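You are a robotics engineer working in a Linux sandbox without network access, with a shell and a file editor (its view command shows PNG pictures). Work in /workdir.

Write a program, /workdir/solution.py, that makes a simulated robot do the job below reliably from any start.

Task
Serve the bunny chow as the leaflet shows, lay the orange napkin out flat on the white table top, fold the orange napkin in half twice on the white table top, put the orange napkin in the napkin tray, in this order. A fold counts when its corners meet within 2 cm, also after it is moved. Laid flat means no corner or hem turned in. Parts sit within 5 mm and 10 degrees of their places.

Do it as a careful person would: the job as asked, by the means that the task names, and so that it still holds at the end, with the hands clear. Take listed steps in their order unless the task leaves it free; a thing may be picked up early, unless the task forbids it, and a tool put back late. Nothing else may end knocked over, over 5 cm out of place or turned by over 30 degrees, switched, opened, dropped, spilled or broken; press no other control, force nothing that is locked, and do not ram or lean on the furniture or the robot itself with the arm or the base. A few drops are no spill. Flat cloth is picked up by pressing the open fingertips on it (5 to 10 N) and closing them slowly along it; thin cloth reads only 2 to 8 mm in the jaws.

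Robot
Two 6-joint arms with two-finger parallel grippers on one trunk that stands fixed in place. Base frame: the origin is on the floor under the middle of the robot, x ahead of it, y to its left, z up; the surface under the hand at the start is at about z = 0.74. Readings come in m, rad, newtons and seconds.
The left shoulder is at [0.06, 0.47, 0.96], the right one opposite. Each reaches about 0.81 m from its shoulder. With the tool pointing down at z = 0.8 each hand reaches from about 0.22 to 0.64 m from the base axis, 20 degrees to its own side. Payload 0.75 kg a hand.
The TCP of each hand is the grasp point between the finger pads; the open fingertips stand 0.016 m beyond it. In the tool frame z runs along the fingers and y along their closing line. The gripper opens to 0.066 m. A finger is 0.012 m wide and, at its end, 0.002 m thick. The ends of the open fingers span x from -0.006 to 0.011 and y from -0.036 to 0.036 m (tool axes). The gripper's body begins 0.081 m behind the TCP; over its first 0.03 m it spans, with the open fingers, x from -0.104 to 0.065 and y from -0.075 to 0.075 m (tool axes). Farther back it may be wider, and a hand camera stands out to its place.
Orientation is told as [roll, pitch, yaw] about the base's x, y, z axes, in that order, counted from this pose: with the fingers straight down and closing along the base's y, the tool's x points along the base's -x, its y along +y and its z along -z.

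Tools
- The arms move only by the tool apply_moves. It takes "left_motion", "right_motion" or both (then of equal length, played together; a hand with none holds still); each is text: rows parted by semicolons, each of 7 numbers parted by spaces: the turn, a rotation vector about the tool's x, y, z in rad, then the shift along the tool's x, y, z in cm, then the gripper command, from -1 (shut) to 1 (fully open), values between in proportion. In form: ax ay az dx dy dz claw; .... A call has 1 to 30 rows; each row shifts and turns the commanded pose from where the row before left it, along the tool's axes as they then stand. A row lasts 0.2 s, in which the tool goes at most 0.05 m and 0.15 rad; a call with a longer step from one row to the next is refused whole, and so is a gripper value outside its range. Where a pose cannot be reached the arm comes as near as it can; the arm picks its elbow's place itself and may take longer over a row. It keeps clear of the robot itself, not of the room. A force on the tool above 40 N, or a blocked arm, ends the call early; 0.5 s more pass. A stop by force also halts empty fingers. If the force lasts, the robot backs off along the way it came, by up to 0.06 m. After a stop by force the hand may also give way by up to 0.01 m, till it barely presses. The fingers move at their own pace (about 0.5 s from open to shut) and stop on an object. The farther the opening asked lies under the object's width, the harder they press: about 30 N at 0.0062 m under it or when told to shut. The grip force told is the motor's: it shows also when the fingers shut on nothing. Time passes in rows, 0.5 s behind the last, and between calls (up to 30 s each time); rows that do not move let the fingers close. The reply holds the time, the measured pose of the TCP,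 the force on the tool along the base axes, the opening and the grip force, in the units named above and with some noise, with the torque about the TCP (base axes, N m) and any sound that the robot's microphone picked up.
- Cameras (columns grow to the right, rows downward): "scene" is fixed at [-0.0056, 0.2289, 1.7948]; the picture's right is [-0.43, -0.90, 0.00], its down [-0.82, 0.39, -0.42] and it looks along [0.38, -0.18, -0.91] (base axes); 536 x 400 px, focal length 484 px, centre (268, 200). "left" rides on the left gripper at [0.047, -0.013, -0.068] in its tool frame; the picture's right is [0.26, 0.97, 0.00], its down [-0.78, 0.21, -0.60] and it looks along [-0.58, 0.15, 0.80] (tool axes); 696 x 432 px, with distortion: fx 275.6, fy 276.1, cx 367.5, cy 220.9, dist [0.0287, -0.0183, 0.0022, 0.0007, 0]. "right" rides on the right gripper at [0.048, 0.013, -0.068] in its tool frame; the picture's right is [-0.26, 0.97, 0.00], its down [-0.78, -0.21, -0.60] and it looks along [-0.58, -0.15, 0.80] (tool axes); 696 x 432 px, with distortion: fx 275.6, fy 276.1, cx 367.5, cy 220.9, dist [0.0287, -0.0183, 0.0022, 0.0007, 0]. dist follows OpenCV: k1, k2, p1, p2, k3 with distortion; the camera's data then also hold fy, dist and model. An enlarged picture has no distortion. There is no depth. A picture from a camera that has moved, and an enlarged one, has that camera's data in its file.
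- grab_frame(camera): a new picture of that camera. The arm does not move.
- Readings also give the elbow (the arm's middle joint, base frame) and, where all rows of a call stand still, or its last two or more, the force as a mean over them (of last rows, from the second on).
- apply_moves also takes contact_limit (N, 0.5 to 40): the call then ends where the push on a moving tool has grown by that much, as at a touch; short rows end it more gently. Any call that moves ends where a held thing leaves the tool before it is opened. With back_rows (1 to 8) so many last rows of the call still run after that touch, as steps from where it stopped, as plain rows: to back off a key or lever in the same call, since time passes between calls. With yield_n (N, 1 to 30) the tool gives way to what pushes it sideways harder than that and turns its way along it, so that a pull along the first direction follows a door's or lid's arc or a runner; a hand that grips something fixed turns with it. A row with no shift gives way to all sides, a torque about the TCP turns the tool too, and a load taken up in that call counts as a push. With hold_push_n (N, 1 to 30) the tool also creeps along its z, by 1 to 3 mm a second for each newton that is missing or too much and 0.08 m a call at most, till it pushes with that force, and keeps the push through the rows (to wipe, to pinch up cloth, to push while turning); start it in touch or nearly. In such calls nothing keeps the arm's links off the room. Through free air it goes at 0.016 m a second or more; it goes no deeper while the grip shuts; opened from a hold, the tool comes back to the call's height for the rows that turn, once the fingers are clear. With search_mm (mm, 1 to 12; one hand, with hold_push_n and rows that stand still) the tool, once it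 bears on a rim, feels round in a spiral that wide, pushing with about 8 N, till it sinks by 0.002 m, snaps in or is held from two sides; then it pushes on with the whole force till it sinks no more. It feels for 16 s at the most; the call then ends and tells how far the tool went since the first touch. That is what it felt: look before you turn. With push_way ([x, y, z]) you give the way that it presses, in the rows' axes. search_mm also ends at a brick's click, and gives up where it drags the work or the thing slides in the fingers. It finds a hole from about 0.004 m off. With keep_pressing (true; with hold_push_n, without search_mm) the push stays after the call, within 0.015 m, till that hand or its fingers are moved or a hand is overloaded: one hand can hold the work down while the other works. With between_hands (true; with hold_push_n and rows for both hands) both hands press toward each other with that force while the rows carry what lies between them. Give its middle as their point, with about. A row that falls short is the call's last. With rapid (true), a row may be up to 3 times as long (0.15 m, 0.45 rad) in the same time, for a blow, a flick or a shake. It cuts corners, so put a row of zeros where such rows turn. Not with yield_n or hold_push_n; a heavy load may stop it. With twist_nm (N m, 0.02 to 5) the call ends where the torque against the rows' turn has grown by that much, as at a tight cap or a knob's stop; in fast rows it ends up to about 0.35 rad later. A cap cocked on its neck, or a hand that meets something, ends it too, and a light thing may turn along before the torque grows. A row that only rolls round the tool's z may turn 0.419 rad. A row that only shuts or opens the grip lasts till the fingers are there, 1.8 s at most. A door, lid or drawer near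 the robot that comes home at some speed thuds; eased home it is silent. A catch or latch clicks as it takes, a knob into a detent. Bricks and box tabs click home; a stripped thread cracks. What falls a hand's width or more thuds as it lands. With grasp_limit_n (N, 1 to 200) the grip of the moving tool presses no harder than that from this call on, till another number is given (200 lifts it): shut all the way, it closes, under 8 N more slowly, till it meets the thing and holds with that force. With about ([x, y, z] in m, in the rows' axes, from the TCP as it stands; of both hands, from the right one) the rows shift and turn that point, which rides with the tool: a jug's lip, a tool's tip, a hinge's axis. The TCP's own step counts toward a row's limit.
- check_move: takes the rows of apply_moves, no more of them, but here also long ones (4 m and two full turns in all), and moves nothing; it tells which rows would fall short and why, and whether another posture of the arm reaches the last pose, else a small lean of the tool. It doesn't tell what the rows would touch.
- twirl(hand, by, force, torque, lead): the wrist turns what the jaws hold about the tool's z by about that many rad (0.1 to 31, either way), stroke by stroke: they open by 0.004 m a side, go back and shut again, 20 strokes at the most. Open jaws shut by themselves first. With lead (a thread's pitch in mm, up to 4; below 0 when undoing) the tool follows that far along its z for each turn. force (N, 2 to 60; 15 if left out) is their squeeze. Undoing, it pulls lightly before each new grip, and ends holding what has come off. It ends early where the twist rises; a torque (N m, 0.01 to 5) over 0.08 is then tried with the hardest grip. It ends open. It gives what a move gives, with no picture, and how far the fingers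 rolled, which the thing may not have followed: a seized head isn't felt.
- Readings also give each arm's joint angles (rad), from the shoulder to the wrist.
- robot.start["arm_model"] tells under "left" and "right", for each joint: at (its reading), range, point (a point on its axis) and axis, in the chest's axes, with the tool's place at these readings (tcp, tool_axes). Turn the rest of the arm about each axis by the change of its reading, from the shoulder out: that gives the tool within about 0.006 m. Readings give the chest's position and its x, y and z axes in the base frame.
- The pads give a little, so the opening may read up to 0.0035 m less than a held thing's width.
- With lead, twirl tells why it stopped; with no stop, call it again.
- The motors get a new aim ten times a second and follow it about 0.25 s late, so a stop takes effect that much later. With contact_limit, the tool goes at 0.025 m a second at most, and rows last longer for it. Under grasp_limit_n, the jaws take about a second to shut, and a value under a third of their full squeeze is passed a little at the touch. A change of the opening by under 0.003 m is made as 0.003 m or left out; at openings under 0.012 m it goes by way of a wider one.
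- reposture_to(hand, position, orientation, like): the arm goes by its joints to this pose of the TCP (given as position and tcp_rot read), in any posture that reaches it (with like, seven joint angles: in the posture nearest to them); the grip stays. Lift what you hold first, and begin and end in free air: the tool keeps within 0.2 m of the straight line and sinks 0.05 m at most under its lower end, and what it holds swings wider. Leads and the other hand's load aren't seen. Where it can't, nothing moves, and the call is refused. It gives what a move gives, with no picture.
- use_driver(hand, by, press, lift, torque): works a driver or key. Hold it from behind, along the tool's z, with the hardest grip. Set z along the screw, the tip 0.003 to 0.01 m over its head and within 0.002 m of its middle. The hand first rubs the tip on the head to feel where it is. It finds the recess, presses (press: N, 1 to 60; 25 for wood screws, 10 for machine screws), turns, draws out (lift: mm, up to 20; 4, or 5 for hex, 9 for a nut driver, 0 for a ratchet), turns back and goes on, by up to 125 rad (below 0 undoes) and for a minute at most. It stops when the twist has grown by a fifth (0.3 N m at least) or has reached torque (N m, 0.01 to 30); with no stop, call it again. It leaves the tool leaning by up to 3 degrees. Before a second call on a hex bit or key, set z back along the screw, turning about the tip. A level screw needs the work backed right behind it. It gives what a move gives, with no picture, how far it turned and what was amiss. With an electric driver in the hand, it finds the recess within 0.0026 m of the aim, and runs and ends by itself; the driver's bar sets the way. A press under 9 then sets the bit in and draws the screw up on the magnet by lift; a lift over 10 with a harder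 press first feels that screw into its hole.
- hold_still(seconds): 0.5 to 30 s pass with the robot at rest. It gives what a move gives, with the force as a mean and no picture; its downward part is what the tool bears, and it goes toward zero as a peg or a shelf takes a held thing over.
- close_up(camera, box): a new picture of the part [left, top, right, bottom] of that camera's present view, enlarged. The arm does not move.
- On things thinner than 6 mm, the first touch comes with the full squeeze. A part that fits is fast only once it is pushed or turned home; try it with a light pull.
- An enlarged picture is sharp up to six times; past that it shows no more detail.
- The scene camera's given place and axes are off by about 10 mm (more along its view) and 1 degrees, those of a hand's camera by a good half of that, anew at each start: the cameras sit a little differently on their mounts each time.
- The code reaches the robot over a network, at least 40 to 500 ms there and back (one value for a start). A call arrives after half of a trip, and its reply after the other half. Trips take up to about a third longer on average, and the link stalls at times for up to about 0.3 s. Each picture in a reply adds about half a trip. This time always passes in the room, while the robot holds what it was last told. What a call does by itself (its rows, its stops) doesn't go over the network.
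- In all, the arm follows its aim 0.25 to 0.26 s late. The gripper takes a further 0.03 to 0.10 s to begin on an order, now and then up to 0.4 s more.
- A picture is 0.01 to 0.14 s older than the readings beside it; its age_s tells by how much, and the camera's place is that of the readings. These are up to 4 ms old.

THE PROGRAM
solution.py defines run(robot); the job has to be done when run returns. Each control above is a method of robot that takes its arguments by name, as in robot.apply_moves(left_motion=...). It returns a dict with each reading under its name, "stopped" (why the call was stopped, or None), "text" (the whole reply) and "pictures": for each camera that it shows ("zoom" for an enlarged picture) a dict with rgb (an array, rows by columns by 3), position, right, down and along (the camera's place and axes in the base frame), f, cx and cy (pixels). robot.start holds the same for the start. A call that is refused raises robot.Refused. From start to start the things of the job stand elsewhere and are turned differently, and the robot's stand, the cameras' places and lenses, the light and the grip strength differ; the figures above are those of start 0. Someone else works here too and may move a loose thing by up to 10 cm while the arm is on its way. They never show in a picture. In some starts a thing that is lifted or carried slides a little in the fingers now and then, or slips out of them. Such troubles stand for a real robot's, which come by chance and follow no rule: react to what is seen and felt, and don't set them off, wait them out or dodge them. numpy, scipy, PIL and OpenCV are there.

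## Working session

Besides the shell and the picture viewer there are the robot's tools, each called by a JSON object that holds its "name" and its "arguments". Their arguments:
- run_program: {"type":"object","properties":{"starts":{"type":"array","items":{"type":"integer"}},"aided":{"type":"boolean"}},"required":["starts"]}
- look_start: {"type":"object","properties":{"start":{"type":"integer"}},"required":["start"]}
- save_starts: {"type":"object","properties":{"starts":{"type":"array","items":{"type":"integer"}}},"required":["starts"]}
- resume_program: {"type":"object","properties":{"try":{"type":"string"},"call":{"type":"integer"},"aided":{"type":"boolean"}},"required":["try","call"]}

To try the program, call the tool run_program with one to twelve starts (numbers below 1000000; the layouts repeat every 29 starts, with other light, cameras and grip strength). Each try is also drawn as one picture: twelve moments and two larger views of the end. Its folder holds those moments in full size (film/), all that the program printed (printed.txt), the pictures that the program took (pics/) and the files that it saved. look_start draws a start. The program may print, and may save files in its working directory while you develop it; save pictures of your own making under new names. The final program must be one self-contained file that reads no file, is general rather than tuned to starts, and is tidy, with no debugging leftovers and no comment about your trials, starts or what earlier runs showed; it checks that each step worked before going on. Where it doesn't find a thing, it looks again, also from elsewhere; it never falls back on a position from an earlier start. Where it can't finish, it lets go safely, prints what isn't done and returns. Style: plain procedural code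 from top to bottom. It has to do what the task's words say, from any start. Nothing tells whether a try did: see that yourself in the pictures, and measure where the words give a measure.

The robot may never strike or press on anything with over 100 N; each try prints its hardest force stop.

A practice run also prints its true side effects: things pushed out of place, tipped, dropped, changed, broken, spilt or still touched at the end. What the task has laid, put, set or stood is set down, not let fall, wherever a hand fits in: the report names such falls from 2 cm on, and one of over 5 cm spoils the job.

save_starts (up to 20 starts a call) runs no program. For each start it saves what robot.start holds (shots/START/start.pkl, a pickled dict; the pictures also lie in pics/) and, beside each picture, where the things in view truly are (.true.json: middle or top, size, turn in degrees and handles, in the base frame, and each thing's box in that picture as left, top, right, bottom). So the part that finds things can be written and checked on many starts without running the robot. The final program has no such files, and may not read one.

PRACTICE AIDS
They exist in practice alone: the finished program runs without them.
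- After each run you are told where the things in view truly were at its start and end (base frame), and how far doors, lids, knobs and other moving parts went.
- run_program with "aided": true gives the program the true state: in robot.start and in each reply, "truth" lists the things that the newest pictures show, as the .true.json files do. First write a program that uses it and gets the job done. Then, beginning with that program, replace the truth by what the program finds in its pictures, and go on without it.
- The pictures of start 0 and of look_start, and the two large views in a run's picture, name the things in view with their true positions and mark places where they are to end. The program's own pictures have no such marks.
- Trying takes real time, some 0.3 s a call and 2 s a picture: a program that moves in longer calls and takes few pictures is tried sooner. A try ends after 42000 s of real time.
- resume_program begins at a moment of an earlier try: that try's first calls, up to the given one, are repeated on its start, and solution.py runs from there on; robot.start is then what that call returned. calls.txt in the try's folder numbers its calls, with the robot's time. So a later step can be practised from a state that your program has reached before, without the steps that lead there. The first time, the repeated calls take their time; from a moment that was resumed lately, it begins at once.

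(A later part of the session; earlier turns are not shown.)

```bash
cd /workdir; cat src/p1_arms.py; cat dev_hooks.py; cat ex.py; cat e52.py
```

```text
"""Serve the bunny chow, spread the napkin, fold it twice and put it in its tray.

Lengths are in metres, angles in radians.  A pose of a hand is
[x, y, z, roll, pitch, yaw], with x, y, z the point between its fingertips.
"""
import cv2
import numpy as np
from scipy import ndimage
from scipy.optimize import least_squares
from scipy.spatial.transform import Rotation

HANDS = ("left", "right")
SIDE = {"left": 1.0, "right": -1.0}
TABLE = 0.74
OPENING = 0.066
TIP = np.array([0.0035, 0.0, 0.016])
DOWN = np.diag([-1.0, 1.0, -1.0])
FLANGE = np.array([[0.0, 0.0, 1.0], [0.0, 1.0, 0.0], [-1.0, 0.0, 0.0]])
UPPER_ARM, ELBOW_BEND, FOREARM, WRIST = np.hypot(0.3, 0.06), np.arctan2(0.06, 0.3), 0.3, 0.2
JOINT_LOW = np.array([-2.9, -1.7, 0.2, -2.0, 0.22, -2.9])
JOINT_HIGH = np.array([2.9, 1.15, 2.95, 2.0, 2.1, 2.9])
# A first guess of how far each joint trails its command when it runs backward and forward.
TRAIL = np.array([[-0.002, -0.015, -0.008, -0.002, -0.005, -0.002], [0.002, 0.0, 0.0, 0.002, 0.0, 0.002]])

JOB = {}     # the robot, its last reply and the steps that are done
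ARM = {}     # for each hand: its calibration and what it was last told
PLACE = {}   # for each thing: [x, y, yaw], as last seen
LEVEL = {}   # for each thing that is not on the table top itself: the height of its underside


# ---------------------------------------------------------------- geometry

def turn(axis, angle):
    """Rotation matrices about the x (0), y (1) or z (2) axis."""
    angle = np.asarray(angle, float)
    i, j = (axis + 1) % 3, (axis + 2) % 3
    m = np.zeros(angle.shape + (3, 3))
    m[..., axis, axis] = 1.0
    m[..., i, i] = m[..., j, j] = np.cos(angle)
    m[..., j, i] = np.sin(angle)
    m[..., i, j] = -np.sin(angle)
    return m


def spin(vector):
    return Rotation.from_rotvec(vector).as_matrix()


def spin_of(matrix):
    return Rotation.from_matrix(matrix).as_rotvec()


def wrap(angle, period=2 * np.pi):
    return (angle + period / 2) % period - period / 2


def length(v):
    return np.linalg.norm(v, axis=-1)


def unit(v):
    return v / np.maximum(length(v), 1e-9)[..., None]


def heading(v):
    return np.arctan2(v[..., 1], v[..., 0])


def way(angle):
    return np.stack([np.cos(angle), np.sin(angle)], -1)


def at_height(xy, z):
    xy = np.asarray(xy, float)[..., :2]
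    return np.concatenate([xy, np.broadcast_to(z, xy.shape[:-1])[..., None]], -1)


def attitude(pose):
    """The tool's axes (as columns) at these poses."""
    return turn(2, pose[..., 5]) @ turn(1, pose[..., 4]) @ turn(0, pose[..., 3]) @ DOWN


def make_pose(hand, point, axes):
    """The pose with this point and these axes, its yaw on the turn the wrist can take."""
    pose = np.r_[point, Rotation.from_matrix(axes @ DOWN).as_euler("xyz")]
    outward = bearing(hand, point)
    pose[5] = outward + wrap(pose[5] - outward)
    return pose


def raised(pose, by):
    return pose + np.array([0, 0, by, 0, 0, 0])


def other(hand):
    return "right" if hand == "left" else "left"


# ---------------------------------------------------------------- arms

def bearing(hand, point):
    return heading(np.asarray(point)[..., :2] - ARM[hand]["shoulder"][:2])


def forward(hand, q):
    """TCP and tool axes for these joint angles."""
    waist = turn(2, q[..., 0])
    upper = waist @ turn(1, q[..., 1] + ELBOW_BEND)
    fore = waist @ turn(1, q[..., 1] + q[..., 2] - np.pi / 2)
    axes = fore @ turn(0, q[..., 3]) @ turn(1, q[..., 4]) @ turn(0, q[..., 5]) @ FLANGE
    tcp = UPPER_ARM * upper[..., 2] + FOREARM * fore[..., 0] + WRIST * axes[..., 2]
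    return ARM[hand]["shoulder"] + tcp, axes


def inverse(hand, tcp, axes, longest=UPPER_ARM + FOREARM - 1e-4):
    """Joint angles, elbow up; a pose beyond reach gives the arm stretched towards it."""
    w = tcp - WRIST * axes[..., 2] - ARM[hand]["shoulder"]
    span = np.minimum(length(w), longest)
    rise = np.arctan2(length(w[..., :2]), w[..., 2])
    upper = rise - np.arccos((UPPER_ARM ** 2 + span ** 2 - FOREARM ** 2) / (2 * UPPER_ARM * span))
    fore = np.arctan2(UPPER_ARM * np.cos(upper) - span * np.cos(rise),
                      span * np.sin(rise) - UPPER_ARM * np.sin(upper))
    m = np.swapaxes(turn(2, heading(w)) @ turn(1, fore), -1, -2) @ axes @ FLANGE.T
    return np.stack([heading(w), upper - ELBOW_BEND, fore - upper + ELBOW_BEND + np.pi / 2,
                     np.arctan2(m[..., 1, 0], -m[..., 2, 0]), np.arccos(np.clip(m[..., 0, 0], -1, 1)),
                     np.arctan2(m[..., 0, 1], m[..., 0, 2])], -1)


def joints_for(hand, pose):
    """The joint readings at which the fingertips truly are at this pose."""
    fault, axes = ARM[hand]["fault"], attitude(pose)
    return inverse(hand, pose[..., :3] - axes @ TIP - fault[6:9], axes, 0.602) - fault[:6]


def true_tool(hand, q, fault):
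    """True TCP and axes at these readings.  A fault holds the six joint offsets,
    the shift of the arm's foot, and the shift and turn of the hand's camera."""
    tcp, axes = forward(hand, q + fault[:6])
    return tcp + fault[6:9], axes


def reachable(hand, pose):
    q = joints_for(hand, pose)
    bend = q[..., 2] + ARM[hand]["fault"][2]
    return ((q > JOINT_LOW) & (q < JOINT_HIGH)).all(-1) & (bend > 0.46)


def read_tool(hand, reply):
    angles = np.r_[0.0, 0.0, 0.0, reply[hand + "_tcp_rot"]]
    return np.array(reply[hand + "_position"], float), attitude(angles)


def read_joints(hand):
    return inverse(hand, *read_tool(hand, JOB["reply"]))


def where(hand):
    """The pose at which the fingertips are now."""
    tcp, axes = true_tool(hand, read_joints(hand), ARM[hand]["fault"])
    return make_pose(hand, tcp + axes @ TIP, axes)


def gap(hand):
    return JOB["reply"][hand + "_finger_gap"]


def begin(robot):
    for state in (JOB, ARM, PLACE, LEVEL):
        state.clear()
    JOB.update(robot=robot, reply=robot.start, done=[])
    for hand in HANDS:
        tcp, axes = read_tool(hand, robot.start)
        picture = robot.start["pictures"][hand]
        shoulder = np.add(robot.start["chest position"], robot.start["arm_model"][hand]["point"][1])
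        ARM[hand] = dict(shoulder=shoulder, fault=np.zeros(15), lead=np.zeros(6), trail=TRAIL.copy(), aim=(tcp, axes),
                         opening=gap(hand), white=None, drifted=True,
                         mount=(axes.T @ (picture["position"] - tcp), axes.T @ camera_axes(picture)))
        ARM[hand]["goal"] = where(hand)


def learn_trail(hand, commands, before):
    """Note how far the joints that ran in this move trail their commands."""
    q = read_joints(hand)
    last_step = commands[-1] - commands[max(len(commands) - 4, 0)]
    for trail, sign in zip(ARM[hand]["trail"], (-1, 1)):
        ran = (sign * (q - before) > 0.008) & (sign * last_step > 0.003)
        trail += 0.35 * np.clip(commands[-1] - q - trail, -0.015, 0.015) * ran


def step_towards(aim, tcp, axes):
    """The next aim of a tool, no farther from the last than a row may go."""
    shift, twist = tcp - aim[0], spin_of(aim[1].T @ axes)
    share = 1 / max(1.0, length(shift) / 0.049, length(twist) / 0.148)
    return aim[0] + share * shift, aim[1] @ spin(share * twist)


def play(paths, **options):
    """Run rows of [pose, opening] for one or both hands.  True if nothing stopped them."""
    count = max(len(path) for path in paths.values())
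    for first in range(0, count, 30):
        motions, commands = {}, {}
        for hand, path in paths.items():
            arm = ARM[hand]
            part = np.asarray(path)[np.minimum(np.arange(first, min(first + 30, count)), len(path) - 1)]
            commands[hand] = np.vstack([inverse(hand, *arm["aim"]), joints_for(hand, part[:, :6]) + arm["lead"]])
            aims = [arm["aim"]]
            for tcp, axes in zip(*forward(hand, commands[hand][1:])):
                aims.append(step_towards(aims[-1], tcp, axes))
            rows = [np.r_[spin_of(a.T @ b), a.T @ (q - p) * 100, np.clip(2 * opening / OPENING - 1, -1, 1)]
                    for (p, a), (q, b), opening in zip(aims, aims[1:], part[:, 6])]
            motions[hand + "_motion"] = ";".join(" ".join("%.5f" % v for v in row) for row in rows)
            arm.update(aim=aims[-1], goal=part[-1, :6], opening=part[-1, 6])
        before = {hand: read_joints(hand) for hand in paths}
        reply = JOB["reply"] = JOB["robot"].apply_moves(**motions, **options)
        for hand in paths:
            if reply["stopped"] or "hold_push_n" in options or any(key.startswith(hand + " hand") for key in reply):
                ARM[hand].update(aim=read_tool(hand, reply), goal=where(hand), lead=np.zeros(6), drifted=True)
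            else:
                learn_trail(hand, commands[hand], before[hand])
        if reply["stopped"]:
            return False
    return True


def line(start, end, count, opening):
    """Rows from one pose to another that set off and arrive gently."""
    s = np.arange(1, count + 1) / count
    s = 0.5 * s + 0.25 * (1 - np.cos(np.pi * s))
    return np.c_[start + s[:, None] * (end - start), np.full(count, opening)]


def glide(routes, pace=0.03, opening=None, fine=False, **options):
    """Take the hands together through their lists of poses, by pace per row.
    A fine move keeps the lead that was learnt against the joints' friction."""
    routes = {hand: np.vstack([ARM[hand]["goal"], route]) for hand, route in routes.items()}
    paths = {hand: [] for hand in routes}
    for leg in range(max(len(route) for route in routes.values()) - 1):
        ends = {hand: route[np.minimum([leg, leg + 1], len(route) - 1)] for hand, route in routes.items()}
        count = max(max(length(b[:3] - a[:3]) / pace, length(b[3:] - a[3:]) / min(0.1, 5 * pace))
                    for a, b in ends.values())
        for hand, (a, b) in ends.items():
            width = ARM[hand]["opening"] if opening is None else opening
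            paths[hand].extend(line(a, b, int(count) + 1, width))
    if not fine:
        for hand in routes:
            ARM[hand]["lead"] = np.zeros(6)
    return play(paths, **options)


def creep(poses, pace=0.008):
    """A short, exact move: the command runs ahead of each joint by as much as that joint will trail it."""
    for hand, pose in poses.items():
        arm, q = ARM[hand], read_joints(hand)
        to_go, lag = joints_for(hand, pose) - q, inverse(hand, *arm["aim"]) - q
        back, forth = 0.7 * arm["trail"] + 0.3 * arm["trail"].mean(0)
        lead = np.where(to_go > 0.0015, np.maximum(lag, forth), np.where(to_go < -0.0015, np.minimum(lag, back), lag))
        arm["lead"] = np.clip(lead, -0.06, 0.06)
    return glide(poses, pace, fine=True)


def trim(hands, within, tries=3):
    """Correct these hands sideways, at the height they have got to."""
    for _ in range(tries):
        misses = {hand: where(hand) - ARM[hand]["goal"] for hand in hands}
        astray = {hand: raised(ARM[hand]["goal"], miss[2]) for hand, miss in misses.items()
                  if length(miss[:2]) > within or length(wrap(miss[3:])) > 0.02}
        if not astray:
            return
        creep(astray)


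def renew_aim(hand):
    """After a touch the commanded pose is known only roughly: set it anew, in free air."""
    arm = ARM[hand]
    if arm["drifted"]:
        tcp, axes = arm["aim"]
        try:
            JOB["reply"] = JOB["robot"].reposture_to(
                hand=hand, position=tcp.tolist(), like=JOB["reply"][hand + "_joint angles"],
                orientation=Rotation.from_matrix(axes @ DOWN).as_euler("xyz").tolist())
            arm["drifted"] = False
        except JOB["robot"].Refused:
            pass


def set_opening(hands, opening, rows=1, **options):
    """Move the fingers to this opening in so many rows, with the hands still."""
    steps = np.arange(1, rows + 1) / rows
    return play({hand: [np.r_[ARM[hand]["goal"], gap(hand) + s * (opening - gap(hand))] for s in steps]
                 for hand in hands}, **options)


def rest_pose(hand):
    return np.array([0.3, 0.46 * SIDE[hand], 1.0, 0.0, 0.0, 0.0])


# ---- development hooks
import pickle as _pk, time as _time, copy as _copy, os as _os
np.set_printoptions(precision=4, suppress=True, linewidth=170)
_LOG = []
_DEV = dict(calls=0, n=0, truth={})
_mv = make_view
def make_view(hand, picture):
    v = _mv(hand, picture)
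    _LOG.append(dict(hand=hand, picture=picture, reply={k: x for k, x in JOB['reply'].items() if k != 'pictures'}, arm=_copy.deepcopy(ARM), place=_copy.deepcopy(PLACE), level=dict(LEVEL), tag=JOB.get('tag'), truth=_copy.deepcopy(_DEV['truth']), call=_DEV['calls']))
    v['n'] = len(_LOG) - 1
    return v
class _Proxy:
    def __init__(s, r):
        s.r = r; s.start = r.start; s.Refused = r.Refused; s.note(r.start)
    def note(s, reply):
        for t in reply.get('truth', []): _DEV['truth'][t['name']] = t
    def __getattr__(s, k):
        f = getattr(s.r, k)
        def g(**a):
            r = f(**a); _DEV['calls'] += 1; s.note(r)
            if k == 'apply_moves' and (r['stopped'] or any(' hand' in q for q in r)): print('   [%d] stop:' % _DEV['calls'], (r['stopped'] or '')[11:70], [(q[:5], r[q][7:80]) for q in r if ' hand out' in q])
            return r
        return g
_begin = begin
def begin(robot):
    _begin(_Proxy(robot))
def truth(name):
    for k, t in _DEV['truth'].items():
        if name in k and 'centre' in t: return t
def checkpoint(tag):
    print('checkpoint', tag, 'call', _DEV['calls'], 'time', JOB['reply']['time'])
    _pk.dump(dict(arm=ARM, place=PLACE, level=LEVEL, dev=_DEV, job={k: v for k, v in JOB.items() if k != 'robot'}), open('ck_%s.pkl' % tag, 'wb'))
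def restore(robot, run, tag):
    d = _pk.load(open('/workdir/runs/%s/ck_%s.pkl' % (run, tag), 'rb'))
    ARM.update(d['arm']); [a.setdefault('trail', TRAIL.copy()) for a in ARM.values()]; PLACE.update(d['place']); LEVEL.update(d.get('level', {})); JOB.update(d['job']); _DEV.update(d['dev']); JOB['robot'] = _Proxy(robot)
def dump():
    _pk.dump(dict(log=_LOG, jl=_JL, arm=ARM, place=PLACE, start=JOB['robot'].start, job={k: v for k, v in JOB.items() if k not in ('robot', 'reply')}), open('log.pkl', 'wb'))
def st(tag='', hands=HANDS):
    r = JOB['reply']
    print(tag, 't', r['time'], *['%s %s F%s gap %.4f g%.0f' % (h[0], where(h).round(4), r[h + '_wrist_force'], gap(h), r[h + '_grasp_force']) for h in hands])
def snap(name, cam='scene', at=None, rad=0.3):
    r = JOB['robot']
    if cam == 'scene' and at is not None:
        if 'scene' not in _DEV: _DEV['scene'] = {k: v for k, v in r.grab_frame(camera='scene')['pictures']['scene'].items() if k != 'rgb'}
        p = _DEV['scene']; l = (np.asarray(at) - p['position']) @ camera_axes(p); u, v = l[:2] / l[2] * p['f'] + [p['cx'], p['cy']]; s = rad * p['f'] / l[2]
        p = r.close_up(camera='scene', box=[int(max(0, u - s * 1.34)), int(max(0, v - s)), int(min(536, u + s * 1.34)), int(min(400, v + s))])['pictures']['zoom']
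    elif cam == 'scene': p = r.grab_frame(camera=cam)['pictures'][cam]
    else: p = r.grab_frame(camera=cam)['pictures'][cam]; make_view(cam, p)
    _DEV['n'] += 1
    cv2.imwrite('x%02d_%s.png' % (_DEV['n'], name), p['rgb'][..., ::-1])
def nap(tag=''):
    n = truth('orange napkin'); C = np.array(n['own_corners'])
    print(tag, 'nap', n['own_corners'], n['lies_open'], n['top_z'], np.round([np.linalg.norm(C[a] - C[(a + 1) % 4]) for a in range(4)], 3), {k: v for k, v in n.items() if k not in ('own_corners', 'lies_open', 'top_z', 'box', 'name', 'corners', 'centre')}); return C
def topmap(name, views, c, rad=.22, marks=()):
    pts = at_height(grid(np.asarray(c[:2]) - rad, np.asarray(c[:2]) + rad, rad / 320), TABLE)
    im = np.dstack([from_above(views, [np.where(v['free'], v['rgb'][..., k] / v['white'][k] * 200, np.nan).astype(np.float32) for v in views], pts) for k in (2, 1, 0)])
    im = np.ascontiguousarray(np.clip(np.nan_to_num(im), 0, 255).astype(np.uint8)[::-1, ::-1])
    px = lambda p: (int((c[1] + rad - p[1]) * 320 / rad), int((c[0] + rad - p[0]) * 320 / rad))
    for x in np.arange(0, .9, .1):
        for y in np.arange(-.7, .8, .1): cv2.drawMarker(im, px((x, y)), (255, 0, 0), 0, 7)
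    cv2.putText(im, '%.2f %.2f' % tuple(c[:2]), (500, 630), 0, .6, (255, 0, 0), 2)
    t = truth('orange napkin')
    for i, p in enumerate(t['own_corners'] if t else []): cv2.circle(im, px(p), 3, (0, 255, 0), -1); cv2.putText(im, str(i), px(p), 0, .6, (0, 160, 0), 2)
    for p in marks: cv2.circle(im, px(p), 5, (255, 0, 255), 1)
    _DEV['n'] += 1; cv2.imwrite('x%02d_%s.png' % (_DEV['n'], name), im)
_NM={'loaf':'curry','plug':'plug','spoon':'spoon','chutney':'chutney','carrot':'carrot','raita':'raita'}
def seat_truth(n):
    b,t=truth('board'),truth(_NM[n]);B=np.r_[b['centre'][:2],np.radians(b['yaw'])]
    print('   TRUE',n,((own_frame(B,np.array(t['centre']))-SEATS[n][:2])*1e3).round(1),'yaw',round(np.degrees(wrap(np.radians(t['yaw'])-B[2],PERIOD.get(n,1e-9)))),'tilt',t['tilt'],t['foot_top_z'])
_JL = []
_play0 = play
def play(paths, **o):
    q0 = {h: (inverse(h, *ARM[h]['aim']), read_joints(h)) for h in paths}
    cm = {h: joints_for(h, np.asarray(p)[:, :6]) + ARM[h]['lead'] for h, p in paths.items()}
    r = _play0(paths, **o)
    for h in paths: _JL.append(dict(hand=h, c0=q0[h][0], q0=q0[h][1], cmd=cm[h], q=read_joints(h), ok=r, o=o, call=_DEV['calls'], tag=JOB.get('tag'), F=JOB['reply'][h + '_wrist_force'], gap=gap(h)))
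    return r
import builtins as _b
def say(*a): _b.print(*a); print(*a)
def print(*a, **k):
    with open('dev.txt', 'a') as f: _b.print(*a, **k, file=f)
def aim_truth(view, name, hold):
    t = truth(_NM[name]); tip, tool = view['tool']; mid = tip + tool @ (hold[0] + hold[1] @ [0, 0, SIZE[name][3] / 2])
    base = truth('curry') if name == 'plug' else truth('board'); est = PLACE['loaf' if name == 'plug' else 'board']
    if t and base: print('   EST-TRUE held', ((mid - t['centre']) * 1e3).round(1), 'base', ((est[:2] - base['centre'][:2]) * 1e3).round(1), 'yaw %.0f' % np.degrees(where(view['hand'])[5]))
def sidemap(view, points, ahead, hem):
    im = np.dstack([from_above([view], [np.where(view['free'], view['rgb'][..., k] / view['white'][k] * 200, np.nan).astype(np.float32)], points) for k in (2, 1, 0)])
    im = cv2.resize(np.clip(np.nan_to_num(im), 0, 255).astype(np.uint8), None, fx=3, fy=3)
    for a in ahead: cv2.drawMarker(im, (int((hem + .025) * 3000), int((a + .095) * 3000)), (255, 0, 0), 0, 15, 2)
    _DEV['n'] += 1; cv2.imwrite('x%02d_side.png' % _DEV['n'], im[::-1])
def resume(robot, base, tag):
    restore(robot, base + '_' + _os.getcwd().split('_')[-1], tag); _DEV['n'] = 0
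def nap(tag=''):
    n = truth('orange napkin'); C = np.array(n['own_corners'])
    print(tag, ' '.join('%d,%d,%d' % (c[0] * 1e3, c[1] * 1e3, round(c[2] * 1e3 - 740)) for c in C), 'open', n['lies_open'], 'top', round(n['top_z'] * 1e3 - 740), 'd01,12,23,30,02,13', [int(round(1000*np.linalg.norm(C[a] - C[b]))) for a,b in ((0,1),(1,2),(2,3),(3,0),(0,2),(1,3))]); return C
def top(name='top'):
    vs=see_napkin();nap(name);Q=spread_corners(vs);topmap(name,vs,cloth_box()[:2],marks=Q[:,:2]);print('   Q',Q[:,3].round(2),(length(Q[:,:2]-np.roll(Q[:,:2],1,0))*1e3).round(),'area %.3f'%(cv2.contourArea((JOB['cloth']*1e3).astype(np.float32))/298**2));return vs,Q
def RUN(): return int(_os.getcwd().split('/')[-1][:3])
def rel(tag=''):
    n=truth('orange napkin');C=np.array(n['own_corners']);D=length(C[:,None]-C[None])
    u=unit(C[:,:2].mean(0)-np.array(n['centre'][:2]));a=heading(u)+np.pi/4;R=(C-C[3]);R[:,:2]=np.c_[R[:,:2]@way(a),R[:,:2]@way(a+np.pi/2)]
    print(tag,'max %d'%round(D.max()*1e3),'rel',' '.join('%d,%d,%d'%tuple(np.round(r*1e3)) for r in R[:3]),'c3',(C[3]*1e3-[0,0,740]).round(),'open',n['lies_open'],'top',round(n['top_z']*1e3-740))
def meet(tag,fw=None):
    """each lifted corner less the corner that it is to meet: ahead, to the left, up"""
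    n=truth('orange napkin');C=np.array(n['own_corners'])
    if fw is not None:
        o=np.argsort(C[:,:2]@fw);lf=np.array([-fw[1],fw[0]]);P=[(i,[j for j in o[2:] if (i-j)%2][0] if length(C[o[0]]-C[o[1]])<.1 else min(o[2:],key=lambda j:abs((C[j]-C[i])[:2]@lf))) for i in sorted(o[:2],key=lambda i:-C[i,1] if length(C[o[0]]-C[o[1]])>.1 else C[i,2])]
        _DEV['meet']=(fw,lf,P);nap(tag);return
    fw,lf,P=_DEV['meet']
    print(tag,' '.join('%d>%d: %d,%d,%d'%(i,j,round((C[i]-C[j])[:2]@fw*1e3),round((C[i]-C[j])[:2]@lf*1e3),round((C[i]-C[j])[2]*1e3)) for i,j in P),'open',n['lies_open'],'top',round(n['top_z']*1e3-740))
def stack(tag, d=None):
    """corners less the lowest one: along d, to the left, up"""
    n=truth('orange napkin');C=np.array(n['own_corners'])
    if d is not None:
        a=C[:,:2]@d;o=np.argsort(-a);lf=np.array([-d[1],d[0]])
        if min(length(C[i]-C[j]) for i in range(4) for j in range(i))>.15:
            o=sorted(o[:2],key=lambda i:-C[i,:2]@lf);P=[(min((j for j in range(4) if j not in o),key=lambda j:abs((C[j]-C[i])[:2]@lf)),i) for i in o]
        else:
            tb=max(o[:2],key=lambda i:i in _DEV['tops']);lb=o[0]+o[1]-tb;ta=[i for i in _DEV['tops'] if i!=tb][0];la=6-tb-lb-ta;P=[(lb,tb),(la,tb),(ta,tb)]
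        if len(P)==2: _DEV['tops']=[p[0] for p in P]
        _DEV['stack']=(d,lf,P)
    d,lf,P=_DEV['stack'];D=length(C[:,None]-C[None])
    print(tag,' '.join('%d>%d: %d,%d,%d'%(i,j,round((C[i]-C[j])[:2]@d*1e3),round((C[i]-C[j])[:2]@lf*1e3),round((C[i]-C[j])[2]*1e3)) for i,j in P),'| z',round(C[P[0][1],2]*1e3-740),'top',round(n['top_z']*1e3-740),'max %d'%round(D.max()*1e3) if len(P)==3 else '')
def side(tag,target,yaw,hand='left',r=0.05,dist=.075):
    travel(hand,unwound(hand,np.r_[target[:2]-dist*way(yaw),.80,0,-.65,yaw]),OPENING)
    v=look(hand);u=project(v,np.array([target]))[0];s=r*276/length(v['eye']-target)
    p=JOB['robot'].close_up(camera=hand,box=[int(max(0,u[0]-s*1.6)),int(max(0,u[1]-s)),int(min(696,u[0]+s*1.6)),int(min(432,u[1]+s))])['pictures']['zoom']
    _DEV['n']+=1;cv2.imwrite('x%02d_%s.png'%(_DEV['n'],tag),p['rgb'][...,::-1])
def lax():
    _lil=globals()['lies_in_layers']
    def lies(layers):
        global spread_corners
        sc=spread_corners;got=[]
        def keep(v): got.append(sc(v));return got[-1]
        spread_corners=keep
        try: r=_lil(layers)
        finally: spread_corners=sc
        if r is None: print('   CHECK',layers,'BAD')
        return got[-1] if got else None
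    globals()['lies_in_layers']=lies
def zoom(tag,hand='right',r=.035):
    v=look(hand);t=where(hand)[:3]+[0,0,.006];u=project(v,np.array([t]))[0];s=r*276/length(v['eye']-t)
    p=JOB['robot'].close_up(camera=hand,box=[int(max(0,u[0]-s*1.3)),int(max(0,u[1]-s)),int(min(696,u[0]+s*1.3)),int(min(432,u[1]+s))])['pictures']['zoom']
    _DEV['n']+=1;cv2.imwrite('x%02d_%s.png'%(_DEV['n'],tag),p['rgb'][...,::-1])
def ends(tag):
    n=truth('orange napkin');C=np.array(n['own_corners']);d,lf,P=_DEV['stack'];o=[P[0][1],P[0][0],P[2][0],P[1][0]] if len(P)==3 else [P[0][1],P[0][0],P[1][1],P[1][0]]
    if tag=='start': _DEV['C0']=C;return
    D=(C-_DEV['C0'])*1e3
    print('  ',tag,' '.join('%d: %d,%d'%(i,round(-D[i,:2]@d),round(-D[i,:2]@lf)) for i in o),'top',round(n['top_z']*1e3-740))
_lil=lies_in_layers
def extra_views(layers):
    b=cloth_box()
    JOB['tag']='extra%d'%layers
    if layers==4:
        for h,off,d in (('left',(.03,-.03),.2),('right',(.05,-.05),.2)):
            v=look_at(h,b[:2]+off,d)
    JOB['tag']=None
def lies_in_layers(layers):
    global spread_corners
    sc=spread_corners;got=[]
    def keep(v): got.append(sc(v));return got[-1]
    spread_corners=keep;JOB['tag']='L%d'%layers
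    try: r=_lil(layers)
    finally: spread_corners=sc;JOB['tag']=None
    C=np.array(truth('orange napkin')['own_corners']);D=length(C[:,None]-C[None])
    bad=D.max() if layers==4 else np.sort(D,1)[:,1].max()
    print('   CHECK',layers,'ok' if r is not None else 'BAD','true %d'%round(bad*1e3))
    if got: extra_views(layers)
    if layers==4: rel('F2')
    return got[-1] if got and bad<(.0195 if layers==4 else .0175) else None
_lay=lay_flat
def lay_flat():
    print('LAYFLAT call',_DEV['calls'],'time',JOB['reply']['time']);r=_lay()
    if r is None: print('LAY FAILED');checkpoint('layfail')
    return r
_ck=checkpoint
def checkpoint(tag):
    n=_DEV.setdefault('cks',{});n[tag]=n.get(tag,0)+1;_ck(tag if n[tag]==1 else '%s%d'%(tag,n[tag]))
_run=run
def run(robot):
    try: _run(robot)
    finally:
        print('END',JOB['done'],JOB['reply']['time'])
        for n in JOB['done'][:6]: seat_truth(n)
        dump()
```

```bash
cd /workdir; for f in e54.py e56.py e59.py e60.py e61.py e62.py; do echo "=== $f"; cat $f; done; cat show.sh
```

```text
=== e54.py
H=dict(tilt=.8)
def hook_pose(hand, side, inset, height, opening):
    t=H['tilt'];point=laid([0.0,-SIDE[hand]*(inset+opening/2*np.cos(t))],side)
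    return tipped(unwound(hand,[*point,TABLE+height+opening/2*np.sin(t),0,0,side[2]]),SIDE[hand]*way(side[2]+np.pi/2),t)
def zoom_at(tag,hand,t,r):
    v=look(hand);u=project(v,np.array([t]))[0];s=r*276/length(v['eye']-t)
    p=JOB['robot'].close_up(camera=hand,box=[int(max(0,u[0]-s*1.3)),int(max(0,u[1]-s)),int(min(696,u[0]+s*1.3)),int(min(432,u[1]+s))])['pictures']['zoom']
    _DEV['n']+=1;cv2.imwrite('x%02d_%s.png'%(_DEV['n'],tag),p['rgb'][...,::-1])
def side_view(tag,sides):
    h='right';back=ARM[h]['goal'];s=sides[h]
    p=unwound(h,np.r_[laid([0,-.065],s),.795,0,-.55,s[2]+np.pi/2])
    glide({h:[raised(back,.02),raised(p,.05),p]},opening=OPENING)
    zoom_at(tag,h,at_height(s,TABLE+.008),.035)
    glide({h:[raised(p,.05),raised(back,.02),back]})
sidemap=lambda *a:None
def ends(tag):
    n=truth('orange napkin');C=np.array(n['own_corners']);d,lf,P=_DEV['stack'];o=[P[0][1],P[0][0],P[2][0],P[1][0]]
    if tag=='start': _DEV['C0']=C;return
    D=(C-_DEV['C0'])*1e3
    print('  ',tag,'nearL,nearU,farU,farL',' '.join('%d,%d'%(round(-D[i,:2]@d),round(-D[i,:2]@lf)) for i in o),'top',round(n['top_z']*1e3-740))
def trial(sides,span,rest,seq,view=True):
    hover(ridge_grips(sides,2));ends('start')
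    sides={h:middle_of_side(h,sides[h],JOB['offsets'][1]) for h in HANDS}
    grips=ridge_grips(sides,2);touch={}
    for hs in ([['left'],['right']] if seq else [HANDS]):
        gather({h:grips[h] for h in hs},dict.fromkeys(hs,span),rest);ends('gathered')
        touch.update({h:where(h) for h in hs})
    glide({h:raised(grips[h],.035) for h in HANDS},pace=.015)
    for h in HANDS: renew_aim(h)
    ends('free')
    if view:
        glide({h:raised(backed(grips[h],.06),.025) for h in HANDS},pace=.015)
        side_view('fin',sides)
    skim={h:np.r_[touch[h][:2],touch[h][2]+.003,grips[h][3:]] for h in HANDS}
    glide({h:raised(skim[h],.03) for h in HANDS},pace=.015,opening=rest+.008)
    lower(skim,[.016,.006,.001]);trim(HANDS,.0015,2)
    print('   skim',*[((where(h)-touch[h])*1e3).round(1)[:3] for h in HANDS],end='')
    close_along(dict.fromkeys(HANDS,.013));ends('near')
    shut(HANDS);ends('clamped')
    return sides,grips
def lift_test(sides,grips):
    glide({h:raised(grips[h],.04) for h in HANDS},pace=.012);print('   lifted',[gap(h) for h in HANDS],end='');ends('')
def finish(corners,grips):
    span = length(grips["left"][:2] - grips["right"][:2]);routes={}
    hang = np.array([np.clip(JOB["spot"][0] + 0.15, 0.515, 0.53), np.clip(corners[:, 1].mean(), -0.02, JOB["spot"][1])])
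    steps = LAYING * [0.88, 0.9, V['tilt2']]
    for hand in HANDS:
        over = ridge_pose(hand, hang + [0.0, SIDE[hand] * span / 2], 0.0, 2)
        routes[hand] = np.vstack([raised(grips[hand], steps[0, 1]), route_of(over, way(np.pi), steps)])
    lay_down(routes, way(np.pi))
def run(robot):
    resume(robot,'152','turned');corners=JOB['Q']
    try:
        sides = {hand: np.r_[(near + far) / 2, heading(far - near)] for hand, (near, far) in zip(HANDS, corners[[[1, 0], [2, 3]], :2])}
        stack('FOLD 2', -way(sides['left'][2]))
        sides,grips=trial(sides,.06,.036,RUN()%2)
        lift_test(sides,grips);finish(corners,grips);rel('F2')
    finally: dump()
=== e56.py
P=dict(span=.06,rest=.05,span2=.041,rest2=.016,ease=.002)
def trial(sides):
    hover(ridge_grips(sides,2));ends('start')
    sides={h:middle_of_side(h,sides[h],JOB['offsets'][1]) for h in HANDS}
    grips=ridge_grips(sides,2)
    gather(grips,dict.fromkeys(HANDS,P['span']),P['rest']);ends('gathered')
    glide({h:raised(grips[h],.035) for h in HANDS},pace=.015)
    for h in HANDS: renew_aim(h)
    ends('free')
    gather(grips,dict.fromkeys(HANDS,P['span2']),P['rest2']);ends('gathered')
    if P['ease']:
        t={h:where(h) for h in HANDS}
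        for h in HANDS: ARM[h]['lead']=np.zeros(6)
        creep({h:raised(t[h],P['ease']) for h in HANDS})
        print('   eased',*[(((where(h)-t[h])*1e3).round(1)[:3],round(push_felt(h))) for h in HANDS],end='')
    shut(HANDS);ends('clamped');zoom('clamp','right',.04)
    return sides,grips
def routes_for(corners,grips,scale,stretch,steps=LAYING):
    span = length(grips["left"][:2] - grips["right"][:2])+stretch;routes={}
    hang = np.array([np.clip(JOB["spot"][0] + 0.15, 0.515, 0.53), np.clip(corners[:, 1].mean(), -0.02, JOB["spot"][1])])
    steps = steps * scale
    for hand in HANDS:
        over = ridge_pose(hand, hang + [0.0, SIDE[hand] * span / 2], 0.0, 2)
        routes[hand] = np.vstack([raised(np.r_[where(hand)[:2],grips[hand][2:]], steps[0, 1]), route_of(over, way(np.pi), steps)])
    return routes
def lay_test(routes,tag):
    glide({hand: route[:2] for hand, route in routes.items()}, pace=0.015)
    stack('   %s span %.0f hang'%(tag,hands_span()*1e3))
    glide({hand: route[2:4] for hand, route in routes.items()}, pace=0.015)
    glide({hand: route[4:] for hand, route in routes.items()}, pace=0.012)
    stack('      low %s %s' % ([round((where(h)[2] - TABLE) * 1e3) for h in routes], [gap(h) for h in routes]))
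def run(robot):
    resume(robot,'152','turned');corners=JOB['Q']
    try:
        sides = {hand: np.r_[(near + far) / 2, heading(far - near)] for hand, (near, far) in zip(HANDS, corners[[[1, 0], [2, 3]], :2])}
        stack('FOLD 2', -way(sides['left'][2]))
        sides,grips=trial(sides);print('   span %.0f'%(hands_span()*1e3))
        for tag,scale,stretch in (('A',[1,1,1],0.),('B',[1,1,1],.005),('C',[1,1,.5],.005),('D',[1.15,1,1],.005)):
            lay_test(routes_for(corners,grips,scale,stretch),tag)
        lay_down(routes_for(corners,grips,[1,1,1],.005),way(np.pi));rel('F2')
    finally: dump()
=== e59.py
P=dict(lean_r=-.3,lean_l=.17)
def ridge_pose(hand, point, yaw, layers):
    facing, lean = (1, -0.15) if layers == 1 else (-1, P['lean_l']) if hand=='left' else (1,P['lean_r'])
    return unwound(hand, [*point, TABLE, 0.0, lean, yaw - facing * SIDE[hand] * np.pi / 2])
def ends(tag):
    n=truth('orange napkin');C=np.array(n['own_corners']);d,lf,Q=_DEV['stack'];o=[Q[0][1],Q[0][0],Q[2][0],Q[1][0]]
    if tag=='start': _DEV['C0']=C;return
    D=(C-_DEV['C0'])*1e3;a=-D[o,:2]@d;b=-D[o,:2]@lf
    print('  ',tag,'U %.0f L %.0f shift %.0f/%.0f y %.0f,%.0f'%(a[0]-a[2],a[1]-a[3],(a[0]+a[2])/2,(a[1]+a[3])/2,b[0],b[2]),'top',round(n['top_z']*1e3-740))
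_pr=print
def quiet(f):
    def g(*a,**k):
        global print
        print=lambda *a,**k:_pr(*a,**k) if 'stop' in str(a[0]) else None
        try: return f(*a,**k)
        finally: print=_pr
    return g
gather=quiet(gather);_mos=middle_of_side;middle_of_side=quiet(middle_of_side);outward_stroke=quiet(outward_stroke)
def remeasure(sides,grips,hands=HANDS):
    glide({h:raised(backed(grips[h],.06),.025) for h in hands},pace=.015)
    for h in hands: renew_aim(h)
    set_opening(hands,OPENING)
    return {h:middle_of_side(h,sides[h],JOB['offsets'][1]) if h in hands else sides[h] for h in HANDS}
def stretch_strip(sides):
    m=(sides['left'][:2]+sides['right'][:2])/2;u=way(sides['left'][2])
    st={h:outward_stroke(h,m+SIDE[h]*.14*u,-SIDE[h]*u,.012) for h in HANDS}
    slide([{h:st[h][k] for h in HANDS} for k in (0,1)])
def unpinch(grips,span):
    play({h:[np.r_[raised(ARM[h]['goal'],.0001*k),w] for k,w in enumerate(np.linspace(gap(h),span,7)[1:])] for h in grips})
    lift_off(grips,.05)
def ztip(tag,h='right',r=.04):
    zoom_at(tag,h,at_height(laid([0,0],JOB['sides'][h]),TABLE+.006),r)
def narrow_trial(sides,pre,name,span=.06,span2=.046,force=7.):
    V['force']=force
    hover(ridge_grips(sides,2));ends('start')
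    sides={h:middle_of_side(h,sides[h],JOB['offsets'][1]) for h in HANDS};grips=ridge_grips(sides,2);JOB['sides']=sides
    stack('TRIAL %s'%name)
    if pre:
        gather(grips,dict.fromkeys(HANDS,span),span-pre);ends('pre');ztip('pre')
        sides=remeasure(sides,grips);ends('free taken %.0f %.0f'%(sides['left'][3]*1e3,sides['right'][3]*1e3));grips=ridge_grips(sides,2)
        gather(grips,{h:span2-np.clip(sides[h][3],.004,.016) for h in HANDS},.015)
    else:
        gather({'left':grips['left']},{'left':.044},.013);quiet(shut)(['left']);glide({'left':raised(grips['left'],.035)},pace=.012);ends('left up');ztip('pre')
        gather({'right':grips['right']},{'right':.042},.015)
    ends('GATHERED');ztip('fin')
    if not pre: lower({'left':grips['left']},[.014,.003]);press(['left'],4.,.012)
    unpinch(grips,.046);stretch_strip(sides)
    return sides
def run(robot):
    resume(robot,'152','turned');corners=JOB['Q']
    try:
        sides = {hand: np.r_[(near + far) / 2, heading(far - near)] for hand, (near, far) in zip(HANDS, corners[[[1, 0], [2, 3]], :2])}
        stack('FOLD 2', -way(sides['left'][2]))
        for pre,name in ((.01,'a'),(.016,'b'),(0,'c'),(.016,'b'),(.01,'a'),(0,'c')): sides=narrow_trial(sides,pre,name)
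    finally: dump()
=== e60.py
P=dict(up=.045,span=.044,rest=.015,ease=0.002,paths=())
def ends(tag):
    n=truth('orange napkin');C=np.array(n['own_corners']);d,lf,Q=_DEV['stack'];o=[Q[0][1],Q[0][0],Q[2][0],Q[1][0]]
    if tag=='start': _DEV['C0']=C;return
    D=(C-_DEV['C0'])*1e3;a=-D[o,:2]@d;b=-D[o,:2]@lf
    print('  ',tag,'U %.0f L %.0f shift %.0f/%.0f y %.0f,%.0f'%(a[0]-a[2],a[1]-a[3],(a[0]+a[2])/2,(a[1]+a[3])/2,b[0],b[2]),'top',round(n['top_z']*1e3-740))
def pinch(h,grip,span):
    gather({h:grip},{h:span},P['rest']);ends('gathered')
    if P['ease']:
        t=where(h);ARM[h]['lead']=np.zeros(6);creep({h:raised(t,P['ease'])})
    shut([h]);ends('clamped');zoom('clamp',h,.04)
def trial(sides):
    hover(ridge_grips(sides,2));ends('start')
    sides={h:middle_of_side(h,sides[h],JOB['offsets'][1]) for h in HANDS}
    grips=ridge_grips(sides,2);first=dict(grips);inw=unit(grips['right'][:2]-grips['left'][:2])
    pinch('left',grips['left'],P['span'])
    glide({'left':grips['left']+np.r_[P['up']**2/.24*inw,P['up'],0,0,0]},pace=.012);ends('left up')
    sides['right']=middle_of_side('right',sides['right'],JOB['offsets'][1])
    grips=ridge_grips(sides,2)
    pinch('right',grips['right'],P['span']-min(sides['right'][3],.004))
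    return sides,first
PATHS=dict(C0=LAYING*[1,1,.5],
  steep=np.array([(0,.162,.3),(.01,.125,.3),(.04,.09,.3),(.08,.05,.33),(.115,.02,.35),(.125,.012,.35)]),
  early=np.c_[LAYING[:,:2],[.35]*6],
  long=np.array([(0,.162,.1),(.015,.135,.15),(.08,.115,.2),(.15,.075,.3),(.18,.03,.33),(.19,.012,.33)]),
  back=np.array([(0,.162,.1),(.015,.135,.15),(.06,.115,.2),(.11,.075,.3),(.16,.03,.33),(.145,.012,.33)]))
def run(robot):
    resume(robot,'152','turned');corners=JOB['Q']
    try:
        sides = {hand: np.r_[(near + far) / 2, heading(far - near)] for hand, (near, far) in zip(HANDS, corners[[[1, 0], [2, 3]], :2])}
        stack('FOLD 2', -way(sides['left'][2]))
        sides,grips=trial(sides);print('   span %.0f'%(hands_span()*1e3))
        for tag,steps in PATHS.items():
            lay_test(routes_for(corners,grips,[1,1,1],.002,steps),tag)
        lay_down(routes_for(corners,grips,[1,1,.5],.002),way(np.pi));rel('F2')
    finally: dump()
=== e61.py
P.update(up=.035,span=.043,span_r=.041,rest=.014,ease=0.002)
def trial(sides):
    hover(ridge_grips(sides,2));ends('start')
    sides={h:middle_of_side(h,sides[h],JOB['offsets'][1]) for h in HANDS}
    grips=ridge_grips(sides,2);first=dict(grips);inw=unit(grips['right'][:2]-grips['left'][:2])
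    pinch('left',grips['left'],P['span'])
    glide({'left':grips['left']+np.r_[.006*inw,P['up'],0,0,0]},pace=.012);ends('left up')
    sides['right'][:2]-=.012*inw
    for _ in range(2):
        sides['right']=middle_of_side('right',sides['right'],JOB['offsets'][1])
    grips=ridge_grips(sides,2)
    pinch('right',grips['right'],max(P['span_r']-sides['right'][3],.022))
    return sides,first
def run(robot):
    resume(robot,'152','turned');corners=JOB['Q']
    try:
        sides = {hand: np.r_[(near + far) / 2, heading(far - near)] for hand, (near, far) in zip(HANDS, corners[[[1, 0], [2, 3]], :2])}
        stack('FOLD 2', -way(sides['left'][2]))
        sides,grips=trial(sides);print('   span %.0f'%(hands_span()*1e3))
        lay_down(routes_for(corners,grips,[1,1,.52],.002),way(np.pi));rel('F2')
    finally: dump()
=== e62.py
P.update(span=.043,span_r=.042,rest=.014,ease=0.002,need=.011)
def trial(sides):
    hover(ridge_grips(sides,2));ends('start')
    sides={h:middle_of_side(h,sides[h],JOB['offsets'][1]) for h in HANDS}
    grips=ridge_grips(sides,2);first=dict(grips);inw=unit(grips['right'][:2]-grips['left'][:2])
    pinch('left',grips['left'],P['span'])
    for up in (.03,.042,.054,.066):
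        creep({'left':grips['left']+np.r_[up**2/.24*inw,up,0,0,0]},pace=.01);ends('left up %.0f'%((where('left')[2]-TABLE)*1e3))
        sides['right']=middle_of_side('right',sides['right'],JOB['offsets'][1])
        if sides['right'][3]>P['need']: break
    zoom_at('ruck','right',at_height(sides['right'],TABLE),.06)
    grips=ridge_grips(sides,2)
    pinch('right',grips['right'],max(P['span_r']-sides['right'][3],.022))
    return sides,first
#!/bin/bash
# show.sh N: dev.txt of the newest N runs, and a montage with one row for each
cd /workdir; R=$(ls -d runs/* | tail -$1); for r in $R; do echo "== $r"; cat $r/dev.txt | cut -c1-${4:-230}; done
python3 - "${2:-330}" "${3:-x*}" $R <<'P'
import sys,cv2,numpy as np,glob
H=int(sys.argv[1]);rows=[]
for r in sys.argv[3:]:
    ims=[]
    for f in sorted(glob.glob(r+'/'+sys.argv[2]+'.png')):
        i=cv2.imread(f);i=cv2.resize(i,(int(H*i.shape[1]/i.shape[0]),H),interpolation=cv2.INTER_AREA);cv2.putText(i,r.split('start')[1]+':'+f.split('/')[-1][1:-4],(2,14),0,.5,(0,120,0),2);ims.append(i)
    rows+=ims
L=[[]]
for i in rows:
    if sum(k.shape[1] for k in L[-1])+i.shape[1]>2000: L.append([])
    L[-1].append(i)
L=[np.hstack(l) for l in L];W=max(r.shape[1] for r in L)
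cv2.imwrite('v/a.png',np.vstack([np.pad(r,((0,0),(0,W-r.shape[1]),(0,0))) for r in L]))
P
```

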